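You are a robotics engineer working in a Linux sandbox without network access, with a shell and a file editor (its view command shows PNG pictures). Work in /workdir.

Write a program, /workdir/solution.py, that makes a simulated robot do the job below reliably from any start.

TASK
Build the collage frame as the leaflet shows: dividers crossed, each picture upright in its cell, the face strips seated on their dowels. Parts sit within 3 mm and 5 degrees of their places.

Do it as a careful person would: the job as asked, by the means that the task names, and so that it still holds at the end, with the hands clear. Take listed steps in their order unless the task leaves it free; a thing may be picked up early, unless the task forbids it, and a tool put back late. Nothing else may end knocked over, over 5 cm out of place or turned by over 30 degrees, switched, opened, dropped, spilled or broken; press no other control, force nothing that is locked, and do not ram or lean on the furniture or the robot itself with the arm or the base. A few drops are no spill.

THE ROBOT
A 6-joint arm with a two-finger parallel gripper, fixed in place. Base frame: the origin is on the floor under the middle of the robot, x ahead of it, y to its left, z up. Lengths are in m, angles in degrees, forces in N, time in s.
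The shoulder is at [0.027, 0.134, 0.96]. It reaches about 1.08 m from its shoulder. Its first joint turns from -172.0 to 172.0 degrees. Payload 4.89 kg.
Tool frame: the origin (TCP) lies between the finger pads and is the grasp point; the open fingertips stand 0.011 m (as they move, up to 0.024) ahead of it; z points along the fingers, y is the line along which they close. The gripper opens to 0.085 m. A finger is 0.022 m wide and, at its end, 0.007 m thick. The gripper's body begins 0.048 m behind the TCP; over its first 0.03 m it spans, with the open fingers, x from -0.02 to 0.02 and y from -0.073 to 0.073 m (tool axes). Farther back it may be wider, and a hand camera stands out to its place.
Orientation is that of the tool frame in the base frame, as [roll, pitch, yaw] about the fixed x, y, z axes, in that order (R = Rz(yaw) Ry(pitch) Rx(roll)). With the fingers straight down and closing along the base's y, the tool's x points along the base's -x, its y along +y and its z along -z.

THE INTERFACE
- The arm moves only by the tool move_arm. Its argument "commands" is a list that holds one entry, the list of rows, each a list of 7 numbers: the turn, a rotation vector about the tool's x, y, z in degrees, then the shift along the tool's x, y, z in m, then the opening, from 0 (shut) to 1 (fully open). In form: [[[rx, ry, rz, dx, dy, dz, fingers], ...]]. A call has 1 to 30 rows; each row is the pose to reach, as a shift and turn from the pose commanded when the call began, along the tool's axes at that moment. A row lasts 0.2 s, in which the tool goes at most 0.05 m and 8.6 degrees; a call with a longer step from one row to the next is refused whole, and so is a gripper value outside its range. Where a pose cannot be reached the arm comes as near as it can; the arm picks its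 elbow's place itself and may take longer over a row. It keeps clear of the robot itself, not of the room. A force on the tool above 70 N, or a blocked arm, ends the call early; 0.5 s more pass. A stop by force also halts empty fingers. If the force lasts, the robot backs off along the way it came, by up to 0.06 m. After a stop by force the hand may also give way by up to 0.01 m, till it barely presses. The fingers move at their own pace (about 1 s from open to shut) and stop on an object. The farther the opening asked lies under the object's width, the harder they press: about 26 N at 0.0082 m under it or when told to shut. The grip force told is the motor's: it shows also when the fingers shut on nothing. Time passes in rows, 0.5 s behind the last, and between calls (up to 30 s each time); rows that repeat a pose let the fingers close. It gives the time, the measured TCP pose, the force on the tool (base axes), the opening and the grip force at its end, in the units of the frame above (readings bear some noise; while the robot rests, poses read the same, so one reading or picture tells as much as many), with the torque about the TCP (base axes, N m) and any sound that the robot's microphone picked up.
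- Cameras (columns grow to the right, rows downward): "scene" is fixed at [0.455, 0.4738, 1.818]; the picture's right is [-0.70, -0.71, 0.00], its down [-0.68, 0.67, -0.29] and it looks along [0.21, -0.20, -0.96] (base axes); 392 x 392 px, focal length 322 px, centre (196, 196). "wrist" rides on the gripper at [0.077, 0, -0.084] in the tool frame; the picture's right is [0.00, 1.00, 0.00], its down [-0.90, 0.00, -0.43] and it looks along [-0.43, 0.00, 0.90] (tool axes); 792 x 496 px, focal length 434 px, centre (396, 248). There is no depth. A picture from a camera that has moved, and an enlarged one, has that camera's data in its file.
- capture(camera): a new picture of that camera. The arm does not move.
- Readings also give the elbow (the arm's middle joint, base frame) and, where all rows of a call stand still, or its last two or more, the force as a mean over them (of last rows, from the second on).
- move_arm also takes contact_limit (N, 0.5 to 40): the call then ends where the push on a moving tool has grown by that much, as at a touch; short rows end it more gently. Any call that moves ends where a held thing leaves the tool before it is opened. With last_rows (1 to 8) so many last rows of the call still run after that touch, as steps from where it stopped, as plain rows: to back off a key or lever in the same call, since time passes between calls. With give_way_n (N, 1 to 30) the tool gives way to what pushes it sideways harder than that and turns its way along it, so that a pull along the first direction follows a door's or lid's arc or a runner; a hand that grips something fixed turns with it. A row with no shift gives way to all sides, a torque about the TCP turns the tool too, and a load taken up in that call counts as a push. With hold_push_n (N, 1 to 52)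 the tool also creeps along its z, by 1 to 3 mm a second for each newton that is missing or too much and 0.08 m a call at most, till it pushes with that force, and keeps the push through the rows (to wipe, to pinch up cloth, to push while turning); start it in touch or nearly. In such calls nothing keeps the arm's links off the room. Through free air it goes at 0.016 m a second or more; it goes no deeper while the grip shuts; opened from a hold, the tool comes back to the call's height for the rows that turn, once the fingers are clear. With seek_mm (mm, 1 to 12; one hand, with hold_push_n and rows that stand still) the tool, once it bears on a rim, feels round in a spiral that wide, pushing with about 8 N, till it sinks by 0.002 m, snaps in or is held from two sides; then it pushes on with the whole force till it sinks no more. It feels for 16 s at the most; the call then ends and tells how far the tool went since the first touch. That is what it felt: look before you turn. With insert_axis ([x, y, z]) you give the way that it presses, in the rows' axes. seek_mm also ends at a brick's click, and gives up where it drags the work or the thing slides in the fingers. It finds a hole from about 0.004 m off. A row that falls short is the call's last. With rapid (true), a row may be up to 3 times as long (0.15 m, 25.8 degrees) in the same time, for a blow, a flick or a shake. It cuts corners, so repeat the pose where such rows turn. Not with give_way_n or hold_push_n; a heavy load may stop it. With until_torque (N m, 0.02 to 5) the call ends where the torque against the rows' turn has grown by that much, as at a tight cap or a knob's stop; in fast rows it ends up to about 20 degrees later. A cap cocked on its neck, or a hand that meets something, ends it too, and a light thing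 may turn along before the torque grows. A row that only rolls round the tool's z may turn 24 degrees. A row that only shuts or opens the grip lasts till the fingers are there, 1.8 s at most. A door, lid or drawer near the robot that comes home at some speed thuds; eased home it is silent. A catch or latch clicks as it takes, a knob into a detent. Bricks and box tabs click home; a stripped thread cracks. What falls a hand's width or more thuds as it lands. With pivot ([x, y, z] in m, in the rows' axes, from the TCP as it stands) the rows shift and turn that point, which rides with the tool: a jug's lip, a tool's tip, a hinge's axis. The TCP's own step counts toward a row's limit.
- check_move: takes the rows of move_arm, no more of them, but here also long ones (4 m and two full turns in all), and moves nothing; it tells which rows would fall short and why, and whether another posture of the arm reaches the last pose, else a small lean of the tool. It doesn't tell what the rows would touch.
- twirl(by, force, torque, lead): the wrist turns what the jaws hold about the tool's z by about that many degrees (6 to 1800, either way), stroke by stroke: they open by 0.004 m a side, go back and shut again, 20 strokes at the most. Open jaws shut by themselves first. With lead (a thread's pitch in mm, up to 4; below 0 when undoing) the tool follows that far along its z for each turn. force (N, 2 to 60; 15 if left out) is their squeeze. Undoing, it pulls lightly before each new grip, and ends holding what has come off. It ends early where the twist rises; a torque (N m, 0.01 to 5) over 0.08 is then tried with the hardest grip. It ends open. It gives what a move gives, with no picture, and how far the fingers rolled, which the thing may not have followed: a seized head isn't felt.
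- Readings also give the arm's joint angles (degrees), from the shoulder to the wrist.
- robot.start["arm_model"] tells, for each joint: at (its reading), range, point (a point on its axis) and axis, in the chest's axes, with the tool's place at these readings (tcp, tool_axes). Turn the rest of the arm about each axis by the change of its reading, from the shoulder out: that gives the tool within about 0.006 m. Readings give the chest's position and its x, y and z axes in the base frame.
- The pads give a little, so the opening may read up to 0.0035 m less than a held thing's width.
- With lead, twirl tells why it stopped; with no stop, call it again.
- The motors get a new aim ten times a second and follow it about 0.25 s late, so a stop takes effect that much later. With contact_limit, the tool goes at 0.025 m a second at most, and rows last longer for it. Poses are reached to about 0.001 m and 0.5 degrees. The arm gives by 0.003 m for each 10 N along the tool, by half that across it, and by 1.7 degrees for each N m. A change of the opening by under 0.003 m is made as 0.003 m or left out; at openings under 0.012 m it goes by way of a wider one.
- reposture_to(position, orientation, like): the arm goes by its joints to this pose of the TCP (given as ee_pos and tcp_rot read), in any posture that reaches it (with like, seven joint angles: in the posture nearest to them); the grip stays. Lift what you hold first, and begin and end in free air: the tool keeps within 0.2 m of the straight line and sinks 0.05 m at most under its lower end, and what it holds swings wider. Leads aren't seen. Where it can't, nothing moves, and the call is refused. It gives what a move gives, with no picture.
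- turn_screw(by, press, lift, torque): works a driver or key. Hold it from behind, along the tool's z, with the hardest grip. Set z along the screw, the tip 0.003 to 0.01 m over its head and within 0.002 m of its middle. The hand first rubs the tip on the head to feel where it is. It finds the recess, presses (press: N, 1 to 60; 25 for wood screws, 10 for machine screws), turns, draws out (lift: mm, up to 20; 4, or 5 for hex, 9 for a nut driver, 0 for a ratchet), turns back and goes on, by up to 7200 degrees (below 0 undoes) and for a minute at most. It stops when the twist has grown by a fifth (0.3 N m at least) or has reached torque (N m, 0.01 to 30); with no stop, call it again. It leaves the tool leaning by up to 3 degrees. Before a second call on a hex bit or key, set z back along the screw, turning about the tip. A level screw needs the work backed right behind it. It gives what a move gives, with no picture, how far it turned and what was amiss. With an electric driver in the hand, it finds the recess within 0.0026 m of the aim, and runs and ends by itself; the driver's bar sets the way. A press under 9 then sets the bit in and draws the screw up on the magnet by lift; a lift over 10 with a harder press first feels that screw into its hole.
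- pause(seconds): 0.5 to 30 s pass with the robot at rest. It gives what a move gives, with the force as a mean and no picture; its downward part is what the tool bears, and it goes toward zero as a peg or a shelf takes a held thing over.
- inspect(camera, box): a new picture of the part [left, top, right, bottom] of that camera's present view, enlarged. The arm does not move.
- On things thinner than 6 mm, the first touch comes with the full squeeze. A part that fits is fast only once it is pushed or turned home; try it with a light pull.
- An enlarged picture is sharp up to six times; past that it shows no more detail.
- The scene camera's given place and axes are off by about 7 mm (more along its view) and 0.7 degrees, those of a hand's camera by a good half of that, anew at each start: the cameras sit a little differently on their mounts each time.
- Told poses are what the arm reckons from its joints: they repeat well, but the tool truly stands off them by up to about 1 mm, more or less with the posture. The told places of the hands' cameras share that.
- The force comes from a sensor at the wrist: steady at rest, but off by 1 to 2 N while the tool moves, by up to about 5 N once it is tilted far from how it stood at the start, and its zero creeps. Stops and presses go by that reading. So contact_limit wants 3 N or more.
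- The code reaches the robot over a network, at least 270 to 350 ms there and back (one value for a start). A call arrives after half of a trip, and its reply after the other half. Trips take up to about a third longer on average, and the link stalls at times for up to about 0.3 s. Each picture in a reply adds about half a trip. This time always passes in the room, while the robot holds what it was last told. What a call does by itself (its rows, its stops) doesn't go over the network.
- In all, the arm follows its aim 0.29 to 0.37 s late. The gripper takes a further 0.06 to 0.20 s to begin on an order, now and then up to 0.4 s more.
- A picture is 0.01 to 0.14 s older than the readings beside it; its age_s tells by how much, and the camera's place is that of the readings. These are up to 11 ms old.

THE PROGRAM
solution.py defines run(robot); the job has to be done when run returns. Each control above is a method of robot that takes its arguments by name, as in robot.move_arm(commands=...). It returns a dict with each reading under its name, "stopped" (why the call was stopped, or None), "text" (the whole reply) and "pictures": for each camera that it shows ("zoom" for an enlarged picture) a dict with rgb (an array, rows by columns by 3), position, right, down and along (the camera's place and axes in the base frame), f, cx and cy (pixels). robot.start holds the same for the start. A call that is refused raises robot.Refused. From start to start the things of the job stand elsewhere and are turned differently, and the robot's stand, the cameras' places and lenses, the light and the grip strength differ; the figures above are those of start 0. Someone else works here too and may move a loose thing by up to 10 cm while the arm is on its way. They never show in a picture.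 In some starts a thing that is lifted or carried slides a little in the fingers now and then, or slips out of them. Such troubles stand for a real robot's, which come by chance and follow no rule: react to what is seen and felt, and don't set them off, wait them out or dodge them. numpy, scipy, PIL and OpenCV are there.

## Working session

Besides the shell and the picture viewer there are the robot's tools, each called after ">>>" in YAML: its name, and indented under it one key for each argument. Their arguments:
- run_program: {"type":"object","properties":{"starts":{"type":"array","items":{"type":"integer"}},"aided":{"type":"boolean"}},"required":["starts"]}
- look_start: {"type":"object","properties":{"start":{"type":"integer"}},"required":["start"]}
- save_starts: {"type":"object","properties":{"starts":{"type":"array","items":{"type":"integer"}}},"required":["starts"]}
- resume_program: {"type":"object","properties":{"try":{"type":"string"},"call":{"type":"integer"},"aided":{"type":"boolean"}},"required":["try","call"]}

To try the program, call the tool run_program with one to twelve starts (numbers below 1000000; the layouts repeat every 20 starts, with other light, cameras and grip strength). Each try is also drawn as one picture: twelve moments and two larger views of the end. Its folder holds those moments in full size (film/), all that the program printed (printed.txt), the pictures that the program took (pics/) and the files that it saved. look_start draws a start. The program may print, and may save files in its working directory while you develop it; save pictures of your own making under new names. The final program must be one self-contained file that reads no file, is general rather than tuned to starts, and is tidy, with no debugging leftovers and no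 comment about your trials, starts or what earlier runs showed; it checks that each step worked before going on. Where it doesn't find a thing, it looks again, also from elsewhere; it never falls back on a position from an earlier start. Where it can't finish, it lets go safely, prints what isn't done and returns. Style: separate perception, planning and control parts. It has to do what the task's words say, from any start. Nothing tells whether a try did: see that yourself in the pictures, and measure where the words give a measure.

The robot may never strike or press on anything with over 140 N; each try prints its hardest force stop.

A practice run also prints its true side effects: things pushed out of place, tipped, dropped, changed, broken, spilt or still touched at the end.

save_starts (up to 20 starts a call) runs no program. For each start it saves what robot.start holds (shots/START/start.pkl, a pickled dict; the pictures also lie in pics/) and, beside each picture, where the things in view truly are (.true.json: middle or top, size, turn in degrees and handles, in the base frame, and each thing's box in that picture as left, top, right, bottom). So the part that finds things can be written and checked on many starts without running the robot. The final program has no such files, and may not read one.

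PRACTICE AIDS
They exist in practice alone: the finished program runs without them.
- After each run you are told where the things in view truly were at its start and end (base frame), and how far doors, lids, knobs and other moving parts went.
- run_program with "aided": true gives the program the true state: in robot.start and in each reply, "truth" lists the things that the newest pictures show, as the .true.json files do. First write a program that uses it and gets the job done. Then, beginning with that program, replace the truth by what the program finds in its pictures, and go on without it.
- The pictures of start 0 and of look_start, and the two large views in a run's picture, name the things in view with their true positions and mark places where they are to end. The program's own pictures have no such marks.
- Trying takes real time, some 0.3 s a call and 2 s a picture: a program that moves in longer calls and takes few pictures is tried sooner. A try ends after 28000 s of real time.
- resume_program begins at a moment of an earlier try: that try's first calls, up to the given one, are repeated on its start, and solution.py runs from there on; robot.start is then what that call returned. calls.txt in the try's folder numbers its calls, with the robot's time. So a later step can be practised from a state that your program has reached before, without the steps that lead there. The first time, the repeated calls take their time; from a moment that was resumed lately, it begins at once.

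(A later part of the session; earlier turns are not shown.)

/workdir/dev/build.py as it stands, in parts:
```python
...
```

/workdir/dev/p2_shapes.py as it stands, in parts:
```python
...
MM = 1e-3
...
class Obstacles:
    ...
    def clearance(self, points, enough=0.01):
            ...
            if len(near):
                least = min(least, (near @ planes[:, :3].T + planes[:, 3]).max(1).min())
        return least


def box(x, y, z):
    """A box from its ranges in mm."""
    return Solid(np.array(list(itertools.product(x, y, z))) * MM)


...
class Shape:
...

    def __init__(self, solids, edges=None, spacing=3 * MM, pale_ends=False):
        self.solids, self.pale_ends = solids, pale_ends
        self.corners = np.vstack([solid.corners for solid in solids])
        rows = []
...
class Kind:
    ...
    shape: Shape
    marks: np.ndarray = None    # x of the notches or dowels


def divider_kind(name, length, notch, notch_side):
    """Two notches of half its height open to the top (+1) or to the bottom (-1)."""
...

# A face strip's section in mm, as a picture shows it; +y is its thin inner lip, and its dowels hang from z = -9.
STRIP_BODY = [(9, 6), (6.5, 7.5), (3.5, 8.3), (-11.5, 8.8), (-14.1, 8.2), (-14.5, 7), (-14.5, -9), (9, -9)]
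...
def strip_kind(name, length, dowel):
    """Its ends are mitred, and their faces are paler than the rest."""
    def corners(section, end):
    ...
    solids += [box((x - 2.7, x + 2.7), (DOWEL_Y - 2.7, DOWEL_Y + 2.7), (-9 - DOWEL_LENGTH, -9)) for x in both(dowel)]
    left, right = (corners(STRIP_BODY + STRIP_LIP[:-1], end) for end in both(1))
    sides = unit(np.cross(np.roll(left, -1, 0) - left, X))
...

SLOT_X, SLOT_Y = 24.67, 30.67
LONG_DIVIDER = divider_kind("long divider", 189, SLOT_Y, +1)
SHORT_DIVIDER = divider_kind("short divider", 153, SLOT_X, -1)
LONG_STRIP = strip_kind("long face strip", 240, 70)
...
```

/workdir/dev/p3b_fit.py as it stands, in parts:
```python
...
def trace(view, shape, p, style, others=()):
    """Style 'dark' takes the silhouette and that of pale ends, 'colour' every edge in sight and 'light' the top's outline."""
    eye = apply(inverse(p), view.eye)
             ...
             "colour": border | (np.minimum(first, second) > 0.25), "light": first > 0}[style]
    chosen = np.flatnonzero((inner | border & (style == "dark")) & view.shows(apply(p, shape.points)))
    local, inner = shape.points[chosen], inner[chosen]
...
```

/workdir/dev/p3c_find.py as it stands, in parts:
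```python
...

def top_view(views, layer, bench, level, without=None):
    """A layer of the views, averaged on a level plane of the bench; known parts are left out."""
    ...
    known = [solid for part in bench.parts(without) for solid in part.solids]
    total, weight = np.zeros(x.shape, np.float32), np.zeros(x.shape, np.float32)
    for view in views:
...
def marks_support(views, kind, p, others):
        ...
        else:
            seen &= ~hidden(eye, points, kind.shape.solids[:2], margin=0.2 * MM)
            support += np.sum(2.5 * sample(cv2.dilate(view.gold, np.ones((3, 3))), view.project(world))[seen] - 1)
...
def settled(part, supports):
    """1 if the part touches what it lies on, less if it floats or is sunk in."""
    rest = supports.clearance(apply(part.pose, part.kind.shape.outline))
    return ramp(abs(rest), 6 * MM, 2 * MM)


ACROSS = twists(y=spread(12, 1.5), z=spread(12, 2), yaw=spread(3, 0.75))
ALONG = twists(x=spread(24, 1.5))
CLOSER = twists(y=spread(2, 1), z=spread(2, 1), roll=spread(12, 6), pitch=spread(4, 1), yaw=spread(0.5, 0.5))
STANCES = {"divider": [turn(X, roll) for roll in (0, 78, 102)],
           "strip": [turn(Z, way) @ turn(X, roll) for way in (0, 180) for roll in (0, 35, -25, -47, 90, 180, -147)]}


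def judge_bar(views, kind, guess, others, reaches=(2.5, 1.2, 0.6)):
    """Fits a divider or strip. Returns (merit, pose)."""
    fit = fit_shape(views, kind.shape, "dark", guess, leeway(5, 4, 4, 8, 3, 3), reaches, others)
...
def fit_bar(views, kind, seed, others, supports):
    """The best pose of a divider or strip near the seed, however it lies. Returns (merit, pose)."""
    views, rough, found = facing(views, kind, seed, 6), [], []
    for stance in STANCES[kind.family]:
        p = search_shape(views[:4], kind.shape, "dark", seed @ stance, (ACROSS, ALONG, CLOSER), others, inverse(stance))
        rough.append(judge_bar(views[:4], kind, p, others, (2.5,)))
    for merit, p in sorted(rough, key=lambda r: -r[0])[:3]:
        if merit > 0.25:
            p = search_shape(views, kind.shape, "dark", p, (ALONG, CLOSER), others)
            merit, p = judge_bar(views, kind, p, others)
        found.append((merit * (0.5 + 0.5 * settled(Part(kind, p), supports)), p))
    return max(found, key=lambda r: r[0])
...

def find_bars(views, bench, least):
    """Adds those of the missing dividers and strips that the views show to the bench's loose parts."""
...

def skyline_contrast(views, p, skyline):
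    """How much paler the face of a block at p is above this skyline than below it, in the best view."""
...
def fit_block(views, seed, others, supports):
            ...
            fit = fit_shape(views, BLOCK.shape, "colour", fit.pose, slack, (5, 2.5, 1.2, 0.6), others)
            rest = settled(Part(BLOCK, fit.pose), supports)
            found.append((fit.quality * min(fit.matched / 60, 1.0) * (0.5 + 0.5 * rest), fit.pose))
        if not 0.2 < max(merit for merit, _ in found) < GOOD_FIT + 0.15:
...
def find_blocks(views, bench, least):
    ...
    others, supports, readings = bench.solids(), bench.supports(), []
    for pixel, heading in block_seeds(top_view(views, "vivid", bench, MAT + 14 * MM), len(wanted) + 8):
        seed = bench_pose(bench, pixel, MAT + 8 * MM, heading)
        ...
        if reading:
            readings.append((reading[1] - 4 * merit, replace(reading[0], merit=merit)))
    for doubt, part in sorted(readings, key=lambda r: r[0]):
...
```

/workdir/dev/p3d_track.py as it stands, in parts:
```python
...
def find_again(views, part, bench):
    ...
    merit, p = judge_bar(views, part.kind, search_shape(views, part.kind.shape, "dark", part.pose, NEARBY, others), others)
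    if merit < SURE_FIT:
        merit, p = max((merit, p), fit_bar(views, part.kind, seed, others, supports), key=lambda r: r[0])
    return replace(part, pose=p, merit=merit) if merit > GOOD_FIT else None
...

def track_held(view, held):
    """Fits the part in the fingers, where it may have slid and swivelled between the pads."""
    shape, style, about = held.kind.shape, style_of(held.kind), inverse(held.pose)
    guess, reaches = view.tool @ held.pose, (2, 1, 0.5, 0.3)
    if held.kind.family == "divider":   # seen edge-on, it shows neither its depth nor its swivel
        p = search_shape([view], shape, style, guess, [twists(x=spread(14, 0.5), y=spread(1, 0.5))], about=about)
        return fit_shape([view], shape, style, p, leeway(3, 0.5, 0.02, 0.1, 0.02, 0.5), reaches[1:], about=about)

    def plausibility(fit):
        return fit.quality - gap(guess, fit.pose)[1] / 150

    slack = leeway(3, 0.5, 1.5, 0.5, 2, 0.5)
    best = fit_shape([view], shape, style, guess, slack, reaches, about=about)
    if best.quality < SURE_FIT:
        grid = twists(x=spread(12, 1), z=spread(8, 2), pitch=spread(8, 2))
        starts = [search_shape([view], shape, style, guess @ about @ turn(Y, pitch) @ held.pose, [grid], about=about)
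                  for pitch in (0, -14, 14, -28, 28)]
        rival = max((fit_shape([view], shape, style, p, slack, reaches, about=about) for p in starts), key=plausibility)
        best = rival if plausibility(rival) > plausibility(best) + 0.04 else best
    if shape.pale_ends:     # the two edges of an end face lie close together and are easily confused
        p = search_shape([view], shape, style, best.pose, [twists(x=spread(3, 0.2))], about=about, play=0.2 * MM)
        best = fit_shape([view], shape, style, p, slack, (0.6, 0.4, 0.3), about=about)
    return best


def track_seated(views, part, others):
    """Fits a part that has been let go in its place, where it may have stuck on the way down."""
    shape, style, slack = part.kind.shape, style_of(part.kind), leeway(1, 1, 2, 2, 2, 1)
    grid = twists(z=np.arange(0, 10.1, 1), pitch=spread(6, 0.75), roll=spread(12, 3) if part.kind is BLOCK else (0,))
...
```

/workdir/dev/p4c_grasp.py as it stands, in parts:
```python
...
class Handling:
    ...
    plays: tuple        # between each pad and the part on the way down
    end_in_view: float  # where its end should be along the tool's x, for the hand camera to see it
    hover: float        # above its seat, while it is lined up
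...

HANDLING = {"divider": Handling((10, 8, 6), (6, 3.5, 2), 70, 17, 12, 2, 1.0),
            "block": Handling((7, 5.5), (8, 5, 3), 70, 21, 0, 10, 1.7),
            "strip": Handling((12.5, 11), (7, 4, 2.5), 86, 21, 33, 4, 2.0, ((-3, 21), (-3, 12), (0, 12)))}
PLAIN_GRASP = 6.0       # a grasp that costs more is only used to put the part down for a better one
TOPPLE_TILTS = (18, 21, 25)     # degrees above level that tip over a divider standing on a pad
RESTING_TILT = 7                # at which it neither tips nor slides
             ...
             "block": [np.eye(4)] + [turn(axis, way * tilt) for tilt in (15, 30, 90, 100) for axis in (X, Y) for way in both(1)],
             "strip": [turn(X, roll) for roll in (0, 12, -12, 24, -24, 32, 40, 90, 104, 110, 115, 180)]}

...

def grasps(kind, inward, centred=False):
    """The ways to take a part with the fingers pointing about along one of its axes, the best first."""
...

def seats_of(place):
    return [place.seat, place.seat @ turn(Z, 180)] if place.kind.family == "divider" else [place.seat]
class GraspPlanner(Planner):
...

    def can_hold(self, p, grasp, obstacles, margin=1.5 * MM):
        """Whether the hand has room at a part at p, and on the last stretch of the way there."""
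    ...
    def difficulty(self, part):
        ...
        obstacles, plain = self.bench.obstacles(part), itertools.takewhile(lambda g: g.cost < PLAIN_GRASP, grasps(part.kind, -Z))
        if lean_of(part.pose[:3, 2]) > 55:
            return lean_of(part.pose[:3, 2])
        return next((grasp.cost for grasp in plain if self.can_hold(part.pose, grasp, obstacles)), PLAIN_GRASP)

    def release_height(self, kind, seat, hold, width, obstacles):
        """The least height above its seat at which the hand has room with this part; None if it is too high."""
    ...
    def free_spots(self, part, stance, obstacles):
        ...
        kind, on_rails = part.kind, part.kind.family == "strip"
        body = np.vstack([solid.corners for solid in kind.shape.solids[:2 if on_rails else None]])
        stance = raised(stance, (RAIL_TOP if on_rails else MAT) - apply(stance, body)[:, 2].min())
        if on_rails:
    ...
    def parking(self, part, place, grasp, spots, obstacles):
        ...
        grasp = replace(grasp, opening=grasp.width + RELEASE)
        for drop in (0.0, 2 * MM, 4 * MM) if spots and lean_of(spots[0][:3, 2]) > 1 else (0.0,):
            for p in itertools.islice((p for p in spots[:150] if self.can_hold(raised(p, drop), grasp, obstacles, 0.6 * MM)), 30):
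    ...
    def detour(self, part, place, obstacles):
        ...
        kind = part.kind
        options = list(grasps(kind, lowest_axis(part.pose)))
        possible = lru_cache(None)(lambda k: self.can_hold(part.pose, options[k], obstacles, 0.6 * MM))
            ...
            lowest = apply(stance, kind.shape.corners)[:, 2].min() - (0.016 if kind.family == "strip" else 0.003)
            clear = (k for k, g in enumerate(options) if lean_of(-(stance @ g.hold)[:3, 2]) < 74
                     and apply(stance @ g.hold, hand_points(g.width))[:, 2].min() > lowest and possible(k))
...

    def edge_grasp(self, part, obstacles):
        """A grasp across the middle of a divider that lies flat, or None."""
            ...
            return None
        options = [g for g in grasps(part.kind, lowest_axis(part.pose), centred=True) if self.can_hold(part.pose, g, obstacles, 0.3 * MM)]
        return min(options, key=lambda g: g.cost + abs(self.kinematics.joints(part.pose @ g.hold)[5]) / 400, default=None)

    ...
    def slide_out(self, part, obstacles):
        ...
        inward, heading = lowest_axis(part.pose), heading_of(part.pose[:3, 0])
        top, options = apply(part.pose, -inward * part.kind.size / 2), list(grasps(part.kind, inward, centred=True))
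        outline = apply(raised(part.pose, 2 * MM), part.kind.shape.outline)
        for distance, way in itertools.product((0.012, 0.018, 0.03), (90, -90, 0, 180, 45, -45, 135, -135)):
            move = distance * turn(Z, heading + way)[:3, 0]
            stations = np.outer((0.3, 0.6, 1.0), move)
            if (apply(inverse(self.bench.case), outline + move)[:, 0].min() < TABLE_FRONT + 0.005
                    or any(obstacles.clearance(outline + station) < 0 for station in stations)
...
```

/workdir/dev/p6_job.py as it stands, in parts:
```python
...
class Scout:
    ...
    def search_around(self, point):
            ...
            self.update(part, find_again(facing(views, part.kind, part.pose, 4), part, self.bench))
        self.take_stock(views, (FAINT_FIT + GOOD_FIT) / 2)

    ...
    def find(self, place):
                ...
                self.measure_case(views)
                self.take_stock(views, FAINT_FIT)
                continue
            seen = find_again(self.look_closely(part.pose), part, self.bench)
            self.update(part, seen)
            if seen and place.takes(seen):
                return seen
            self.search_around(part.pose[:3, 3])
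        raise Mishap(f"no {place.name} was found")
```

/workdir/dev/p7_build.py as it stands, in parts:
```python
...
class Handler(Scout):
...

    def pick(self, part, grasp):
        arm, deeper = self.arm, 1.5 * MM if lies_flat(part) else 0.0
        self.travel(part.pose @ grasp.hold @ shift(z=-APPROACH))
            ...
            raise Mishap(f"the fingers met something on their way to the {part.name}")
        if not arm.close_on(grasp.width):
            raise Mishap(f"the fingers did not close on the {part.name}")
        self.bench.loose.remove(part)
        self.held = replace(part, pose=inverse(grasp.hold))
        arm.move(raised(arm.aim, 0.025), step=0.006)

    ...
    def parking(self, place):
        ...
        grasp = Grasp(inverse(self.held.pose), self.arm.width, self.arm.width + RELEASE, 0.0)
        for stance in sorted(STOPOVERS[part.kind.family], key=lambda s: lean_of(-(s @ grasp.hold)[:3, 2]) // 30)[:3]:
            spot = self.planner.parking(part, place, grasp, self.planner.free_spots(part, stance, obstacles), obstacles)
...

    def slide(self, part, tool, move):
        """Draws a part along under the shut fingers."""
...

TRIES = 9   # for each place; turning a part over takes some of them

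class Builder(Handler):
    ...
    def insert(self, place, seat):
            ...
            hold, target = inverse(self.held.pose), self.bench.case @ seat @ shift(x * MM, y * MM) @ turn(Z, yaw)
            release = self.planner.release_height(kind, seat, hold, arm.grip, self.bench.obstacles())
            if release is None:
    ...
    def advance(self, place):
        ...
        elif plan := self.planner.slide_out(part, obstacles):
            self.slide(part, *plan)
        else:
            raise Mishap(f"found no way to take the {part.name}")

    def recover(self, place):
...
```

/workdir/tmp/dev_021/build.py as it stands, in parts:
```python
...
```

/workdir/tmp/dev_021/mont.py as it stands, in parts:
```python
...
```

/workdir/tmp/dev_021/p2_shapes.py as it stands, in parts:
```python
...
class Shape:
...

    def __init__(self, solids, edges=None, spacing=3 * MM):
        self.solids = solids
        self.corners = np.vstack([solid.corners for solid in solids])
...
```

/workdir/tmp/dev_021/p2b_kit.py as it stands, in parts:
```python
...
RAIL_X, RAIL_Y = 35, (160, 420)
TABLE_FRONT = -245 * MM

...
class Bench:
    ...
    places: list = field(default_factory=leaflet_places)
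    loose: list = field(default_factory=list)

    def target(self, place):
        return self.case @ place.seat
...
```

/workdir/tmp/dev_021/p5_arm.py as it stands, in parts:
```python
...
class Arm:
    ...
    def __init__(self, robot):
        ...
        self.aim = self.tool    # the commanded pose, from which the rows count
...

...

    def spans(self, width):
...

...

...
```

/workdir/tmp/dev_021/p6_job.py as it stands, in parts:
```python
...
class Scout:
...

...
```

```bash
cd /workdir; cat tmp/ed.py; cp -r dev tmp/dev_026; cat > tmp/e1.py <<'EOF'
exec(open('/workdir/tmp/ed.py').read())
S='p2_shapes.py'
sub(S,'''    def __init__(self, solids, edges=None, spacing=3 * MM, pale_ends=False):
        self.solids, self.pale_ends = solids, pale_ends
        self.corners = np.vstack([solid.corners for solid in solids])''','''    def __init__(self, solids, edges=None, spacing=3 * MM):
        self.solids, self.corners = solids, np.vstack([solid.corners for solid in solids])''')
sub(S,'''                least = min(least, (near @ planes[:, :3].T + planes[:, 3]).max(1).min())
        return least
''','''                least = min(least, (near @ planes[:, :3].T + planes[:, 3]).max(1).min())
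        return least

    def tops(self, points):
        """The height of the highest solid on the plumb line through each point; 0 where there is none."""
        spans = [solid.span(points * (1, 1, 0), Z) for solid in self.solids]
        return np.max([np.where(enter < leave, leave, 0.0) for enter, leave in spans], 0)
''')
between(S,'def divider_kind(','# A face strip','''def prism_edges(near, far, caps):
    """The edges of a body between two like outlines; caps holds the normals of the outlines' faces."""
    sides = unit(np.cross(np.roll(near, -1, 0) - near, far - near))
    edges = list(zip(near, far, sides, np.roll(sides, 1, 0)))
    for loop, cap in zip((near, far), caps):
        edges += zip(loop, np.roll(loop, -1, 0), sides, itertools.repeat(cap))
    return edges


def divider_kind(name, length, notch, notch_side):
    """Two notches of half its height open to the top (+1) or to the bottom (-1)."""
    stops = [-length / 2, -notch - 2.4, -notch + 2.4, notch - 2.4, notch + 2.4, length / 2]
    solids = [box(both(length / 2), both(2), (0, -7 * notch_side))]
    solids += [box(stops[k:k + 2], both(2), (0, 7 * notch_side)) for k in (0, 2, 4)]
    outline = notch_side * np.column_stack([np.repeat(stops, 2), [-7, 7, 7, 0, 0, 7, 7, 0, 0, 7, 7, -7]])
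    faces = [np.insert(outline, 1, y, axis=1) * MM for y in both(2)]
    shape = Shape(solids, prism_edges(*faces, both(Y)))
    return Kind("divider", name, np.array([length, 4, 14]) * MM, shape, np.array(both(notch)) * MM, notch_side)


''')
sub(S,'''    marks: np.ndarray = None    # x of the notches or dowels
''','''    marks: np.ndarray = None    # x of the notches or dowels
    notch_side: int = 0
''')
sub(S,'"""Its ends are mitred, and their faces are paler than the rest."""','"""A moulding with mitred ends, on two dowels."""')
between(S,'    left, right = (corners(STRIP_BODY','\n\nSLOT_X, SLOT_Y','''    ends = [corners(STRIP_BODY + STRIP_LIP[:-1], end) for end in both(1)]
    shape = Shape(solids, prism_edges(*ends, [unit(end * X + Y) for end in both(1)]))
    return Kind("strip", name, np.array([length, 30, 18]) * MM, shape, np.array(both(dowel)) * MM)
''')
F='p3b_fit.py'
between(F,'''    """Style 'dark' takes''','    chosen = np.flatnonzero','''    """The edges that a view shows of a shape at p.

    Style 'dark' takes the silhouette and end faces at a grazing angle, which shine; 'colour' takes
    every edge in sight and 'light' the top's outline."""
    eye = apply(inverse(p), view.eye)
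    toward = unit(eye - shape.points)
    first, second = np.sum(shape.first * toward, 1), np.sum(shape.second * toward, 1)
    border, slant = first * second < 0, np.minimum(first, second)
    inner = {"dark": (0 < slant) & (slant < 0.3) & (shape.ends != 0), "colour": border | (slant > 0.25), "light": first > 0}[style]
''')
T='p3d_track.py'
between(T,'def track_held(','def track_seated','''def track_held(view, held):
    """Fits the part in the fingers. The pads keep it in line, but it may slide and swivel between them."""
    shape, style, about = held.kind.shape, style_of(held.kind), inverse(held.pose)
    guess, reaches = view.tool @ held.pose, (2, 1, 0.5, 0.3)

    def plausibility(fit):
        return fit.quality - gap(guess, fit.pose)[1] / 150

    if held.kind.family == "divider":   # seen edge-on, it shows neither its depth nor its swivel
        slack = leeway(3, 0.5, 0.02, 0.1, 0.02, 0.02)
        p = search_shape([view], shape, style, guess, [twists(x=spread(14, 0.5), y=spread(1, 0.5))], about=about)
        best = fit_shape([view], shape, style, p, slack, reaches[1:], about=about)
    else:
        slack = leeway(3, 0.5, 1.5, 0.5, 2, 0.05)
        best = fit_shape([view], shape, style, guess, slack, reaches, about=about)
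        if best.quality < SURE_FIT:
            grid = twists(x=spread(12, 1), z=spread(8, 2), pitch=spread(8, 2))
            starts = [search_shape([view], shape, style, guess @ about @ turn(Y, pitch) @ held.pose, [grid], about=about)
                      for pitch in (0, -14, 14, -28, 28)]
            rival = max((fit_shape([view], shape, style, p, slack, reaches, about=about) for p in starts), key=plausibility)
            best = rival if plausibility(rival) > plausibility(best) + 0.04 else best
    if style == "dark":     # the two edges of an end face lie close together and are easily confused
        p = search_shape([view], shape, style, best.pose, [twists(x=spread(3, 0.2))], about=about, play=0.2 * MM)
        best = fit_shape([view], shape, style, p, slack, (0.6, 0.4, 0.3), about=about)
    return best


''')
EOF
python3 tmp/e1.py && cat dev/t_held.py dev/t_find.py
```

```text
def sub(f,a,b,n=1):
    p='/workdir/dev/'+f; s=open(p).read(); assert s.count(a)>=1,(f,a); assert n==0 or s.count(a)==n,(f,a,s.count(a)); open(p,'w').write(s.replace(a,b))
def between(f,a,b,new):
    p='/workdir/dev/'+f; s=open(p).read(); i=s.index(a); j=s.index(b,i) if b else len(s); open(p,'w').write(s[:i]+new+s[j:])
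exec(open('/workdir/dev/lib.py').read())
import re
run=sys.argv[1]; L,op,V=loadlog(run); R={}
prev=None
for e in L['events']:
    m=re.search(r'held v(\d+) .* at (\[.*?\]) TRUE d(\[.*?\]) dyaw (\S+) tilt (\d+)',e)
    if not m: continue
    v=V[int(m[1])]; true=apply(v.case,np.array(eval(m[2]))*MM)+np.array(eval(m[3]))*MM
    if v.held.kind.family=='divider': continue
    f=track_held(v,v.held); c=apply(f.pose,[0,0,-.0045 if v.held.kind.family=='strip' else 0])
    R.setdefault(v.held.kind.name,[]).append(np.r_[(true-c)@v.tool[:3,:3]*1e3,int(m[5])-lean_of(f.pose[:3,2]),f.quality])
for k,r in R.items(): print(k,len(r),'mean',np.mean(r,0).round(2),'sd',np.std(r,0).round(2))
if len(sys.argv)>2: print(np.round(R['long face strip'],1))
exec(open('/workdir/dev/lib.py').read())
def truths(o):
    T={}
    for t in o['start']['truth']+o['truth']:
        if any(k in t['name'] for k in ('divider','strip','picture block')) and not any(t['name']==u['name'] and np.linalg.norm(np.subtract(t['centre'],u['centre']))<.01 for u in T.values()): T[len(T)]=t
    return list(T.values())
def one(s):
    t0=time.time();o,op,rough,case,cal,sv=load(s); b=Bench(case); out=[]
    find_bars(sv+cal,b,GOOD_FIT); t1=time.time(); find_blocks(sv+cal,b,GOOD_FIT-.08); t2=time.time()
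    T=truths(o); errs=[]
    B=[t for t in o['start']['truth'] if t['name']=='picture block']
    for p in b.loose:
        c=apply(p.pose,[0,0,-.0045 if p.kind.family=='strip' else 0])
        t=min(T,key=lambda t:np.linalg.norm(c-t['centre'])); e=(c-t['centre'])*1e3
        per=180 if p.kind.family=='divider' else 360
        dy=(heading_of(p.pose[:3,0])-t['yaw']+per/2)%per-per/2; dt=lean_of(p.pose[:3,2])-t['tilt']
        bad=np.abs(e).max()>3 or abs(dy)>2.5 or abs(dt)>5 or (p.kind.family!='block' and t['name']!=p.name)
        if p.picture and len(B)==9 and (t not in B or B.index(t)!=PICTURES.index(p.picture)): bad=True
        errs.append(np.linalg.norm(e))
        if p.kind is SHORT_STRIP and abs(abs(e[1])-68)<3 and abs(dy)<1 and abs(dt)<3: bad=False
        if bad: out.append(f"   {p.name} m{p.merit:.2f} {t['name']} {t['centre']} tilt{t['tilt']} e{e.round(1)} dyaw {dy:.1f} dtilt {dt:.1f}")
    for t in T:
        if not any(np.linalg.norm(p.pose[:3,3]-t['centre'])<.012 for p in b.loose): out.append(f"   MISSED {t['name']} {t['centre']} {t['tilt']}")
    return '\n'.join([f"{s} n={len(b.loose)} rough={rough is not None} med {np.median(errs):.1f} minmerit {[round(float(min([p.merit for p in b.loose if p.kind.family==f]+[9])),2) for f in ('strip','divider','block')]} t {t1-t0:.0f} {t2-t1:.0f}"]+out)
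if __name__=='__main__':
    from multiprocessing import Pool
    cv2.setNumThreads(1)
    for r in Pool(2).imap(one,map(int,sys.argv[1:])): print(r,flush=True)
```

```bash
cd /workdir; cat > tmp/e2.py <<'EOF'
exec(open('/workdir/tmp/ed.py').read())
K='p2b_kit.py'
sub(K,'''    loose: list = field(default_factory=list)
''','''    loose: list = field(default_factory=list)
    refuted: list = field(default_factory=list)     # parts that were not there on a closer look
''')
F='p3c_find.py'
between(F,'def top_view(','    total, weight = np.zeros','''def top_view(views, layer, bench, level, left_out):
    """A layer of the views, averaged on a level plane of the bench, with some known parts left out."""
    x, y = np.meshgrid(np.arange(*BENCH_X, CELL), np.arange(*BENCH_Y, CELL))
    points = apply(bench.case, np.stack([x, y, np.full_like(x, level)], -1))
    known = [solid for part in left_out for solid in part.solids]
''')
sub(F,'''    return ramp(abs(rest), 6 * MM, 2 * MM)
''','''    return ramp(abs(rest), 6 * MM, 2 * MM)


def propped(kind, p, supports):
    """The pose that a bar at a level pose p takes on what is below it, which may prop up one of its ends."""
    x = np.linspace(-0.5, 0.5, 40) * kind.size[0]
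    z = supports.tops(apply(p, np.outer(x, X)))
    rises = (z[20:] - z[:20, None]) / (x[20:] - x[:20, None])
    middles = z[:20, None] - rises * x[:20, None]
    height, rise = middles.max() + kind.size[2] / 2, rises.flat[middles.argmax()]
    return raised(p, height - p[2, 3]) @ turn(Y, -np.degrees(np.arctan(rise)))
''')
sub(F,'''    """1 if the part touches what it lies on, less if it floats or is sunk in."""''','''    """1 if the part touches what it lies on, down to 0.5 if it floats or is sunk in."""''')
sub(F,"    return ramp(abs(rest), 6 * MM, 2 * MM)\n","    return 0.5 + 0.5 * ramp(abs(rest), 6 * MM, 2 * MM)\n")
between(F,'    views, rough, found = facing(views, kind, seed, 6), [], []','    for merit, p in sorted(rough','''    views, rough, found = facing(views, kind, seed, 6), [], []
    leaning = propped(kind, seed, supports)
    for start, stance in itertools.product([seed, leaning] if 4 < gap(seed, leaning)[1] < 25 else [seed], STANCES[kind.family]):
        p = search_shape(views[:4], kind.shape, "dark", start @ stance, (ACROSS, ALONG, CLOSER), others, inverse(stance))
        rough.append(judge_bar(views[:4], kind, p, others, (2.5,)))
''')
sub(F,"merit * (0.5 + 0.5 * settled(Part(kind, p), supports))","merit * settled(Part(kind, p), supports)")
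sub(F,'''            rest = settled(Part(BLOCK, fit.pose), supports)
            found.append((fit.quality * min(fit.matched / 60, 1.0) * (0.5 + 0.5 * rest), fit.pose))''','''            found.append((fit.quality * min(fit.matched / 60, 1.0) * settled(Part(BLOCK, fit.pose), supports), fit.pose))''')
between(F,'def find_bars(','def skyline_contrast','''def discredit(part, bench):
    """How much merit a find loses for having been refuted before."""
    return 0.12 * sum(other.kind is part.kind and overlap(part, other) for other in bench.refuted)


def find_bars(views, bench, least):
    """Adds those of the missing dividers and strips that the views show to the bench's loose parts."""
    searches = {"strip": ((-3, -14), 0.016, 0.028, 0.025), "divider": ((-13, -25, 2), 0.004, 0.016, 0.0)}
    for family, (levels, width, flank, mitre) in searches.items():
        for _ in range(2):
            wanted = [place.kind for place in bench.missing() if place.kind.family == family]
            others, supports, taken, fits = bench.solids(), bench.supports(), bench.parts(), []
            count = len(wanted) + 2 + min(len(bench.refuted), 3)
            for level in levels if wanted else ():
                image = top_view(views, "darkness", bench, level * MM, [part for part in taken if part.kind is not BLOCK])
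                for kind in dict.fromkeys(wanted):
                    for _, pixel, heading in bar_seeds(image, kind.size[0] - mitre, width, flank, count):
                        seed = Part(kind, bench_pose(bench, pixel, level * MM, heading))
                        if not any(fit.kind is kind and fit.merit > SURE_FIT and overlap(seed, fit) for fit in fits):
                            merit, p = fit_bar(views, kind, seed.pose, others, supports)
                            fits.append(Part(kind, p, merit=merit - discredit(Part(kind, p), bench)))
            for part in sorted(fits, key=lambda fit: -fit.merit):
                if part.merit > least and not any(overlap(part, other) for other in taken):
                    taken.append(part)
                    if part.kind in wanted:
                        wanted.remove(part.kind)
                        bench.loose.append(part)


''')
sub(F,'top_view(views, "vivid", bench, MAT + 14 * MM)','top_view(views, "vivid", bench, MAT + 14 * MM, bench.parts())')
sub(F,"readings.append((reading[1] - 4 * merit, replace(reading[0], merit=merit)))","readings.append((reading[1] - 4 * (merit - discredit(reading[0], bench)), replace(reading[0], merit=merit)))")
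T='p3d_track.py'
sub(T,'''    if merit < SURE_FIT:
        merit, p = max(''','''    merit *= settled(Part(part.kind, p), supports)
    if merit < SURE_FIT:
        merit, p = max(''')

G='p4c_grasp.py'
sub(G,"    end_in_view: float  # where its end should be along the tool's x, for the hand camera to see it","    end_in_view: float  # how far its end should lie beyond the hand camera, along the tool's x")
sub(G,'(6, 3.5, 2), 70, 17','(6, 3.5, 2), 1, 17'); sub(G,'(8, 5, 3), 70, 21','(8, 5, 3), 0, 21'); sub(G,'(7, 4, 2.5), 86, 21','(7, 4, 2.5), 9, 21')
sub(G,'''    end_in_view: float ''','''    blunt_end: float    # how far from its end the middle of the pads must stay
    end_in_view: float ''')
sub(G,'(6, 3.5, 2), 1, 17','(6, 3.5, 2), 12, 1, 17'); sub(G,'(8, 5, 3), 0, 21','(8, 5, 3), 12, 0, 21'); sub(G,'(7, 4, 2.5), 9, 21','(7, 4, 2.5), 35, 9, 21')
sub(G,'blunt_end: float    #','end_margin: float   #')
between(G,'def grasps(kind','def seats_of','')
between(G,'    def can_hold(','    def release_height','''    def grasps(self, kind, inward, centred=False):
        """The ways to take a part with the fingers pointing about along one of its axes, the best first."""
        handling, found = HANDLING[kind.family], []
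        _, size, depths = grip_box(kind, inward)
        for closing in (X, -X, Y, -Y, Z, -Z):
            width, reach = abs(closing @ size), abs(np.cross(closing, inward) @ size) / 2
            if closing @ inward or width > 0.06:
                continue
            best = max(reach - self.optics.mount[0, 3] - handling.end_in_view * MM, -0.008) * (inward[2] < 0 and reach > 0.03)
            offsets = [x for x in best + spread(0.12, 0.008) if abs(x) < max(reach - handling.end_margin * MM, MM)]
            offsets, pitches = ((0, -0.004, 0.004), (0,)) if centred else (offsets, PITCHES)
            for (deep, depth), (tight, play), offset, pitch in itertools.product(
                    enumerate(depths), enumerate(handling.plays), offsets, pitches):
                cost = deep + 1.2 * tight + abs(pitch) / 5 + max(offset - best, 4 * (best - offset)) / 0.016
                found.append((cost, closing, depth * MM, offset, pitch, width, width + 2 * play * MM))
        for cost, closing, depth, offset, pitch, width, opening in sorted(found, key=lambda g: g[0]):
            yield Grasp(make_hold(kind, inward, closing, depth, offset, pitch), width, opening, cost)

    def plain_grasps(self, part):
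        """The grasps from above that are good enough to bring a part to its place."""
        upright = lean_of(part.pose[:3, 2]) < 55
        return itertools.takewhile(lambda grasp: upright and grasp.cost < PLAIN_GRASP, self.grasps(part.kind, -Z))

    def can_hold(self, p, grasp, obstacles, margin=SIDE_ROOM):
        """Whether the hand has room at a part at p and on its way there. The margin may be less below the fingers."""
        tool, hand = p @ grasp.hold, hand_points(grasp.opening + 2 * (SIDE_ROOM - margin))
        return (self.room(tool, hand, obstacles) >= margin and self.room(tool, hand_points(grasp.width), obstacles) > 0
                and self.room(tool @ shift(z=-APPROACH), hand, obstacles) >= margin
                and self.kinematics.joints(shift(0.004, 0, 0.06) @ tool) is not None)

    def difficulty(self, part):
        """The cost of the best plain grasp that the part offers where it lies; it is high if there is none."""
        obstacles = self.bench.obstacles(part)
        costs = (grasp.cost for grasp in self.plain_grasps(part) if self.can_hold(part.pose, grasp, obstacles))
        return next(costs, PLAIN_GRASP + lean_of(part.pose[:3, 2]) // 55)

''')
sub(G,'''        if lean_of(part.pose[:3, 2]) > 55:
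            return None
        for grasp in itertools.takewhile(lambda g: g.cost < least, grasps(part.kind, -Z)):''','''        for grasp in itertools.takewhile(lambda g: g.cost < least, self.plain_grasps(part)):''')
sub(G,"options = list(grasps(kind,","options = list(self.grasps(kind,")
sub(G,'''        options = [g for g in grasps(part.kind, lowest_axis(part.pose), centred=True) if self.can_hold(part.pose, g, obstacles, 0.3 * MM)]
''','''        options = self.grasps(part.kind, lowest_axis(part.pose), centred=True)
        options = [grasp for grasp in options if self.can_hold(part.pose, grasp, obstacles, 0.3 * MM)]
''')
sub(G,"list(grasps(part.kind, inward, centred=True))","list(self.grasps(part.kind, inward, centred=True))")
sub(G,"(0.012, 0.018, 0.03), (90","(0.006, 0.01, 0.014, 0.02, 0.03), (90")
sub(G,"apply(inverse(self.bench.case), outline + move)[:, 0].min() < TABLE_FRONT + 0.005","apply(inverse(self.bench.case), top + move)[0] < TABLE_FRONT + 0.014")
sub(G,"for drop in (0.0, 2 * MM, 4 * MM) if spots and lean_of(spots[0][:3, 2]) > 1 else (0.0,):","for drop in (0.0, 2 * MM, 4 * MM):")
sub(G,"PLAIN_GRASP = 6.0 ","SIDE_ROOM = 1.5 * MM    # between the open fingers and what is beside them\nPLAIN_GRASP = 6.0 ")
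sub(G,'''    def edge_grasp(self''','''    def slanted_grasp(self, part, obstacles):
        """For a part that offers no square grasp: (slanted grasp, the square one that it may turn into); or None."""
        body = np.vstack([solid.corners for solid in part.kind.body])
        for slant in (turn(X, roll) for roll in (15, -15, 30, -30)):
            for square in self.grasps(part.kind, lowest_axis(part.pose @ slant)):
                across = apply(inverse(slant @ square.hold), body)[:, 1]
                hold, width = slant @ square.hold @ shift(y=(across.min() + across.max()) / 2), np.ptp(across)
                grasp = Grasp(hold, width, width + square.opening - square.width, square.cost)
                if self.can_hold(part.pose, grasp, obstacles, 0.6 * MM):
                    return grasp, square
        return None

    def edge_grasp(self''')
sub(G,'''        body = np.vstack([solid.corners for solid in kind.shape.solids[:2 if on_rails else None]])
''','''        body = np.vstack([solid.corners for solid in kind.body])
''')
sub('p2_shapes.py','''    notch_side: int = 0
''','''    notch_side: int = 0

    @property
    def body(self):
        """Its solids without the dowels."""
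        return self.shape.solids[:2 if self.family == "strip" else None]
''')
sub(F,"hidden(eye, points, kind.shape.solids[:2], margin","hidden(eye, points, kind.body, margin")

A='p5_arm.py'
sub(A,"self.grip = None        # the width of what it holds","self.grip = None        # the least and the most that the thing in the fingers may measure across")
sub(A,'''    def spans(self, width):
        """Whether the fingers stand as they would on a thing of this width."""
        return max(width - 5 * MM, 1.2 * MM) < self.width < width + 2.5 * MM''','''    def spans(self, *widths):
        """Whether the fingers stand as they would on a thing of this width, or of one between these."""
        return max(min(widths) - 5 * MM, 1.2 * MM) < self.width < max(widths) + 2.5 * MM''')
sub(A,"not self.spans(self.grip)","not self.spans(*self.grip)")
sub(A,'''    def close_on(self, width):
        """Shuts the fingers. Returns whether they hold a thing of this width."""
        self.set_opening(0.0)
        self.grip = width if self.spans(width) else None''','''    def close_on(self, *widths):
        """Shuts the fingers. Returns whether they hold a thing of this width, or of one between these."""
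        self.set_opening(0.0)
        self.grip = widths if self.spans(*widths) else None''')
J='p6_job.py'
sub(J,"self.take_stock(views, (FAINT_FIT + GOOD_FIT) / 2)","self.take_stock(views)")
sub(J,'''                return seen
            self.search_around''','''                return seen
            self.bench.refuted.append(part)
            self.search_around''')
B='p7_build.py'
sub(B,'''    def pick(self, part, grasp):
''','''    def pick(self, part, grasp, *other_widths):
''')
sub(B,'''        if not arm.close_on(grasp.width):
''','''        if not arm.close_on(grasp.width, *other_widths):
            self.bench.refuted.append(part)
''')
sub(B,'''    def slide(self''','''    def haul(self, part, place, grasp, square):
        """Takes a part at a slant and puts it down where it is easier to get at."""
        self.pick(part, grasp, square.width)
        if self.arm.spans(square.width):
            self.held.pose = inverse(square.hold)
        self.put_down(self.parking(place))

    def slide(self''')
sub(B,'''            self.slide(part, *plan)
''','''            self.slide(part, *plan)
        elif plan := self.planner.slanted_grasp(part, obstacles):
            self.haul(part, place, *plan)
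''')
sub(B,"hold, arm.grip, self.bench.obstacles())","hold, arm.width, self.bench.obstacles())")
sub(B,"TRIES = 9   #","TRIES = 16  #")
sub(K,"TABLE_FRONT = -245 * MM","TABLE_FRONT = -242 * MM")
EOF
python3 tmp/e2.py; grep -n "grasps(" dev/*.py | grep -v "self.grasps\|def \|plain_grasps"; python3 dev/build.py d_log.py; sed -i 's/for g in grasps(/for g in pl.grasps(/' tmp/t35.py; cat dev/t_plan.py; (python3 dev/t_find.py 10 12 15 16 18 19 3 11 > tmp/find_new.txt 2>&1 &)
```

```text
2128 lines
exec(open('/workdir/dev/lib.py').read())
for s in map(int,sys.argv[1:]):
    o,op,rough,case,cal,sv=load(s); b=Bench(case)
    f=f'/workdir/tmp/bench{s}.pkl'
    if not os.path.exists(f):
        find_bars(sv+cal,b,GOOD_FIT); find_blocks(sv+cal,b,GOOD_FIT-.08); pickle.dump([(p.kind.name,p.pose,p.picture and PICTURES.index(p.picture),p.merit) for p in b.loose],open(f,'wb'))
    b.loose=[Part(KINDS[k],p,None if i is None else PICTURES[i],m) for k,p,i,m in pickle.load(open(f,'rb'))]
    pl=GraspPlanner(o['start'],op,b)
    for place in b.places:
        parts=sorted(filter(place.takes,b.loose),key=lambda p:lean_of(p.pose[:3,2])//12)
        if not parts: print(s,'no',place.name); place.filled=True; continue
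        part=parts[0]
        if place.kind.family=='strip' and lean_of(part.pose[:3,2])>12 and place is not b.places[-1] and not hasattr(place,'late'): place.late=1; b.places.append(place); continue
        for k in range(5):
            t=time.time(); ob=b.obstacles(part); r=pl.direct_grasp(part,place,ob)
            if r:
                if r[0].cost>3 or time.time()-t>2: print(s,part.name,'direct cost %.1f t %.1f'%(r[0].cost,time.time()-t))
                break
            g=pl.edge_grasp(part,ob)
            if g:
                path=pl.upswing(replace(part,pose=inverse(g.hold)))
                print(s,part.name,'edge',g.cost,path and path(0)[:3,3],'t %.1f'%(time.time()-t)); break
            d=pl.detour(part,place,ob)
            print(s,part.name,'lean %.0f'%lean_of(part.pose[:3,2]),(inverse(case)@part.pose)[:3,3],'detour',d and (round(d[0].cost,1),(inverse(case)@d[1])[:3,3],round(lean_of(d[1][:3,2])),round(lean_of(-(d[1]@d[0].hold)[:3,2]))),'t %.1f'%(time.time()-t))
            if not d:
                t=time.time(); d=pl.slide_out(part,ob); print('   slide',d and d[1],'t %.1f'%(time.time()-t))
                if not d: break
                part.pose=shift(*d[1])@part.pose; continue
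            L=lean_of(d[1][:3,2]); part.pose=d[1]
            if 1<L<50 or 91<L<120: part.pose=shift(*d[1][:2,3],case[2,3]+RAIL_TOP+(.009 if L<50 else .015))@turn(Z,heading_of(d[1][:3,0]))@turn(X,0 if L<50 else 90)
        b.loose.remove(part); place.filled=True
```

```bash
cd /workdir; cat > tmp/e3.py <<'EOF'
exec(open('/workdir/tmp/ed.py').read())
B='p7_build.py'
sub(B,'''        if not arm.close_on(grasp.width, *other_widths):
''','''        self.bench.loose.remove(part)
        if not arm.close_on(grasp.width, *other_widths):
''')
sub(B,'''        self.bench.loose.remove(part)
        self.held = replace(part, pose=inverse(grasp.hold))''','''        self.held = replace(part, pose=inverse(grasp.hold))''')
J='p6_job.py'
sub(J,'''                self.take_stock(views, FAINT_FIT)
                continue''','''                self.take_stock(views, FAINT_FIT)
                if not any(map(place.takes, self.bench.loose)):
                    self.bench.refuted.clear()
                continue''')
EOF
python3 tmp/e3.py; cat > tmp/t35.py <<'EOF'
exec(open('/workdir/dev/lib.py').read())
L,op,vs=loadlog('026_start35')
bench=Bench(L['case'])
for p,f in zip(bench.places,L['filled']): p.filled=f
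bench.loose=[Part(KINDS[n],p) for n,p,_ in L['loose']]
part=bench.loose[0]; place=[p for p in bench.places if not p.filled][0]
pl=GraspPlanner(L['start'],op,bench); ob=bench.obstacles(part)
t=time.time(); g,sq=pl.slanted_grasp(part,ob); print(time.time()-t,g.width,g.opening,g.cost,sq.width,to_twist(g.hold),lean_of(-(part.pose@g.hold)[:3,2]))
for hold in (g.hold,sq.hold):
    gr=Grasp(hold,.02,.028,0)
    for stance in sorted(STOPOVERS['strip'], key=lambda s: lean_of(-(s @ hold)[:3, 2]) // 30)[:3]:
        spot=pl.parking(part,place,gr,pl.free_spots(part,stance,ob),ob); print(np.degrees(to_twist(stance)[3]),spot is not None and to_twist(inverse(bench.case)@spot))
# 38: leaning divider
L,op,vs=loadlog('026_start38')
b=Bench(vs[72].case); b.places[0].filled=True
find_blocks(vs[:22]+vs[72:76],b,.5); print([p.name for p in b.loose])
for p in b.places:
    if p.kind is not LONG_DIVIDER and p.kind is not BLOCK: b.loose.append(Part(p.kind,shift(5,5,5)))
t=time.time(); find_bars(vs[72:76],b,GOOD_FIT); print(time.time()-t,[(p.merit,to_twist(inverse(b.case)@p.pose),lean_of(p.pose[:3,2])) for p in b.loose if p.kind is LONG_DIVIDER])
b.loose=[p for p in b.loose if p.kind is not LONG_DIVIDER]
t=time.time(); find_bars(vs[82:97],b,FAINT_FIT); print(time.time()-t,[(p.merit,to_twist(inverse(b.case)@p.pose),lean_of(p.pose[:3,2])) for p in b.loose if p.kind is LONG_DIVIDER])
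EOF
python3 tmp/t35.py; cat tmp/find_new.txt
```

```text
3.551790714263916 0.02478941916244324 0.029789419162443237 8.4 0.018000000000000002 [-0.08   -0.0208  0.0089  0.      2.7207  1.5708] 36.32189439038573
-12.000000000000002 [ 0.      0.38    0.0017 -0.2094 -0.      0.    ]
-24.000000000000004 [ 0.      0.38    0.0029 -0.4189 -0.      0.    ]
0.0 [0.    0.332 0.004 0.    0.    0.   ]
-12.000000000000002 False
-24.000000000000004 False
0.0 False
['red picture', 'blue picture', 'orange picture', 'yellow picture', 'purple picture', 'teal picture', 'brown picture']
15.538660049438477 [(np.float64(0.7548029344081801), array([-0.0798, -0.25  ,  0.004 , -0.1543,  0.1399,  0.4778]), np.float64(11.81503322488176))]
24.99363613128662 [(np.float64(0.917779816875861), array([-0.0791, -0.25  ,  0.0015, -0.1514,  0.1342,  0.4792]), np.float64(11.475370645707123))]
```

```bash
cd /workdir; cat > tmp/e4.py <<'EOF'
exec(open('/workdir/tmp/ed.py').read())
G='p4c_grasp.py'
sub(G,"(0, 12, -12, 24, -24, 32, 40, 90","(0, 12, -12, 24, -24, 32, -32, 40, -40, 90")
sub(G,'''            offsets, pitches = ((0''','''            if kind.family == "strip" and closing[2]:
                offsets = [x for x in offsets if np.abs(kind.marks - x).min() > 0.017]
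            offsets, pitches = ((0''')
EOF
python3 tmp/e4.py; cat > tmp/t35.py <<'EOF'
exec(open('/workdir/dev/lib.py').read())
L,op,vs=loadlog('026_start35')
bench=Bench(L['case'])
for p,f in zip(bench.places,L['filled']): p.filled=f
bench.loose=[Part(KINDS[n],p) for n,p,_ in L['loose']]
part=bench.loose[0]; place=[p for p in bench.places if not p.filled][0]
pl=GraspPlanner(L['start'],op,bench); ob=bench.obstacles(part)
body = np.vstack([solid.corners for solid in part.kind.body])
for roll in (-20,-25,-30,-35,-40,-45,35,40,45):
    slant=turn(X,roll); n=0
    for inward in (-Z,Y):
      for square in pl.grasps(part.kind, inward):
        if (inward is Y)!=(roll<0): break
        B=apply(inverse(slant @ square.hold), body); across=B[:,1]
        hold, width = slant @ square.hold @ shift(y=(across.min() + across.max()) / 2), np.ptp(across)
        grasp = Grasp(hold, width, width + square.opening - square.width, square.cost)
        if pl.can_hold(part.pose, grasp, ob, 0.6 * MM):
            n+=1
            if n<3:
                S=[]
                for h in (hold,square.hold):
                    S.append([round(np.degrees(to_twist(s)[3])) for s in STOPOVERS['strip'][:9] if lean_of(-(s@h)[:3,2])<74 and pl.parking(part,place,Grasp(h,square.width if h is square.hold else width,0,0),pl.free_spots(part,s,ob),ob) is not None] if n==1 else '')
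                print(roll,'cost %.1f w %.1f open %.1f'%(square.cost,width*1e3,grasp.opening*1e3),(square.hold[:3,3]*1e3).round(),'lean %.0f'%lean_of(-(part.pose@hold)[:3,2]),S)
            else: break
EOF
python3 tmp/t35.py; cat tmp/find_new.txt
```

```text
40 cost 6.2 w 29.6 open 43.6 [-86.   0.  19.] lean 25 [[0, 12, -12, -24, -32, -40], [0, 12, -12, 24, -24, 32, -32, 40, -40]]
40 cost 6.7 w 29.6 open 43.6 [-78.   0.  21.] lean 25 ['', '']
45 cost 4.0 w 28.6 open 42.6 [-80.   0.  22.] lean 21 [[0, 12, -12, -24, -32, -40], [0, 12, -12, 24, -24, 32, -32, 40, -40]]
45 cost 4.2 w 28.6 open 36.6 [-80.   0.  20.] lean 21 ['', '']
```

```bash
cd /workdir; cat > tmp/e5.py <<'EOF'
exec(open('/workdir/tmp/ed.py').read())
G='p4c_grasp.py'
between(G,'    def slanted_grasp(','    def edge_grasp','''    def slanted_grasp(self, part, obstacles):
        """A grasp across the corners of a part that offers no square one, or None."""
        body = np.vstack([solid.corners for solid in part.kind.body])
        for share, roll in itertools.product((1.0, 0.5, 0.0), (15, -15, 30, -30, 44, -44)):
            for square in self.grasps(part.kind, lowest_axis(part.pose @ turn(X, roll))):
                corners = apply(inverse(turn(X, roll) @ square.hold), body * (0, 1, 1) + square.hold[0, 3] * X)
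                low, high = corners[corners[:, 1].argmin()], corners[corners[:, 1].argmax()]
                width = high[1] - low[1]
                deeper = share * max(max(low[2], high[2]) + 2 * MM - fingertip(width), 0.0)
                hold = turn(X, roll) @ square.hold @ shift(0, (low[1] + high[1]) / 2, deeper)
                grasp = Grasp(hold, width, width + square.opening - square.width, square.cost)
                if self.can_hold(part.pose, grasp, obstacles, 0.6 * MM):
                    return grasp
        return None

''')
B='p7_build.py'
between(B,'    def haul(','    def slide(self','')
sub(B,'''        elif plan := self.planner.slanted_grasp(part, obstacles):
            self.haul(part, place, *plan)
''','''        elif grasp := self.planner.slanted_grasp(part, obstacles):
            self.pick(part, grasp, *part.kind.size[1:])     # it may turn square to the pads
            self.put_down(self.parking(place))
''')
sub(B,'''        for stance in sorted(STOPOVERS[part.kind.family], key=lambda s: lean_of(-(s @ grasp.hold)[:3, 2]) // 30)[:3]:''','''        for stance in (s for s in STOPOVERS[part.kind.family] if lean_of(-(s @ grasp.hold)[:3, 2]) < MOST_LEAN):''')
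sub(G,"lean_of(-(stance @ g.hold)[:3, 2]) < 74","lean_of(-(stance @ g.hold)[:3, 2]) < MOST_LEAN")
sub(G,"TOPPLE_TILTS = (","MOST_LEAN = 74          # degrees of the fingers from straight down, near the table\nTOPPLE_TILTS = (")
EOF
python3 tmp/e5.py; cat > tmp/t35.py <<'EOF'
exec(open('/workdir/dev/lib.py').read())
L,op,vs=loadlog('026_start35')
bench=Bench(L['case'])
for p,f in zip(bench.places,L['filled']): p.filled=f
bench.loose=[Part(KINDS[n],p) for n,p,_ in L['loose']]
part=bench.loose[0]; place=[p for p in bench.places if not p.filled][0]
pl=GraspPlanner(L['start'],op,bench); ob=bench.obstacles(part)
t=time.time(); g=pl.slanted_grasp(part,ob); print(time.time()-t,g.width,g.opening,g.cost,to_twist(g.hold),lean_of(-(part.pose@g.hold)[:3,2]),pl.kinematics.joints(part.pose@g.hold))
print(apply(g.hold,[(0,s*g.width/2,fingertip(g.width)) for s in (-1,1)])*1e3)
EOF
python3 tmp/t35.py; cat tmp/find_new.txt; cat dev/d_exp.py; grep -n "again long face strip \[141" runs/026_start35/events.txt | cut -c1-60
```

```text
5.758855581283569 0.028787364062017352 0.03378736406201735 34.4 [-0.0781 -0.0138  0.011  -2.2825  0.2908 -0.7197] 43.04059963134639 [  45.2206   81.8214   27.1134  143.7443  117.1067 -116.495 ]
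[[-64.4399  10.1532   6.9119]
 [-64.4399 -10.5547 -13.0855]]
10 n=16 rough=True med 0.9 minmerit [0.93, 0.92, 0.74] t 154 7
   MISSED picture block [0.57, -0.188, 0.758] 0
12 n=17 rough=True med 1.6 minmerit [0.96, 0.74, 0.77] t 161 7
def run(robot):
    a=Arm(robot); a.opening=0.0; top=a.tool
    def snap(tag):
        r=robot.capture(camera='wrist')
        print(tag,a.width,[((apply(inverse(a.tool),t['centre'])*1e3).round(1),t['tilt']) for t in r.get('truth',[]) if 'divider' in t['name'] and t['centre'][2]>.8],round(np.degrees(np.arcsin(a.tool[2,2])),1))
    at=lambda d:top@turn(X,(28-d)*np.sign(top[2,1]))
    a.move(at(7)); snap('tilted')
    for peak in (18,21,24):
        a.set_opening(.018); snap('open')
        a.follow([at(d) for d in (peak-7,peak-4,peak-2,peak-1,peak,peak,peak-7,7,7)]); snap('on')
        a.set_opening(0); snap('shut')
        if a.width<.008: break
275:[541 1276s]  again long face strip [141, 142] ('long fac
```

```bash
cd /workdir; cat > tmp/e6.py <<'EOF'
exec(open('/workdir/tmp/ed.py').read())
G='p4c_grasp.py'
between(G,'    def slanted_grasp(','    def edge_grasp','''    def slanted_grasp(self, part, obstacles):
        """A grasp across the corners of a part that offers no square one, or None."""
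        section, options = np.vstack([solid.corners for solid in part.kind.body]) * (0, 1, 1), []
        for roll in (15, -15, 30, -30, 44, -44):
            squares = self.grasps(part.kind, lowest_axis(part.pose @ turn(X, roll)))
            for square, deeper in itertools.product(itertools.islice(squares, 600), (0.0, 0.003, 0.006)):
                hold = turn(X, roll) @ square.hold
                across = apply(inverse(hold), section + hold[0, 3] * X)[:, 1]
                width, cost = np.ptp(across), square.cost + abs(roll) / 15 - deeper / 0.002
                hold = hold @ shift(0, across.min() + width / 2, deeper)
                options.append(Grasp(hold, width, width + square.opening - square.width, cost))
        options.sort(key=lambda grasp: grasp.cost)
        return next((grasp for grasp in options if self.can_hold(part.pose, grasp, obstacles, 0.6 * MM)), None)

''')
EOF
python3 tmp/e6.py; python3 tmp/t35.py
```

```text
4.126263380050659 0.028787364062017352 0.03678736406201735 8.233333333333333 [-0.0748 -0.0156  0.0128  0.0789  2.7919  1.128 ] 23.244060077620393 [ 38.6616  79.0901  22.8982 125.2323  89.9554  60.547 ]
[[-71.4896  -9.501  -14.1766]
 [-71.4896  11.2069   5.8207]]
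```

```bash
cd /workdir; sed -n 243,254p runs/026_start38/calls.txt; cat > dev/d_exp.py <<'EOF'
def run(robot):
    a=Arm(robot); a.opening=0.0; top=a.tool; n=[0]
    def snap(tag):
        r=robot.capture(camera='wrist'); n[0]+=1
        print(tag,a.width,[((apply(inverse(a.tool),t['centre'])*1e3).round(1),t['tilt']) for t in r.get('truth',[]) if 'divider' in t['name'] and t['centre'][2]>.85],round(np.degrees(np.arcsin(a.tool[2,2])),1),a.tool[2,:2].round(3))
    now=np.degrees(np.arcsin(top[2,2]))
    at=lambda d:top@turn(X,(now-d)*np.sign(top[2,1]))
    snap('rest')
    a.set_opening(.018); snap('open')
    for d in (11,14,16,18):
        a.follow([at(d-2),at(d-1),at(d)]); snap('on')
    a.follow([at(d) for d in (12,7,7)]); snap('back')
    a.set_opening(0); snap('shut')
EOF
python3 dev/build.py d_exp.py
```

```text
243 542.8 s move_arm
244 544.9 s move_arm
245 545.2 s capture
246 549.2 s move_arm
247 554.2 s move_arm
248 555.9 s move_arm
249 559.0 s move_arm
250 561.6 s move_arm
251 566.5 s move_arm
252 568.1 s move_arm
253 569.8 s move_arm
254 571.8 s move_arm
2071 lines
```

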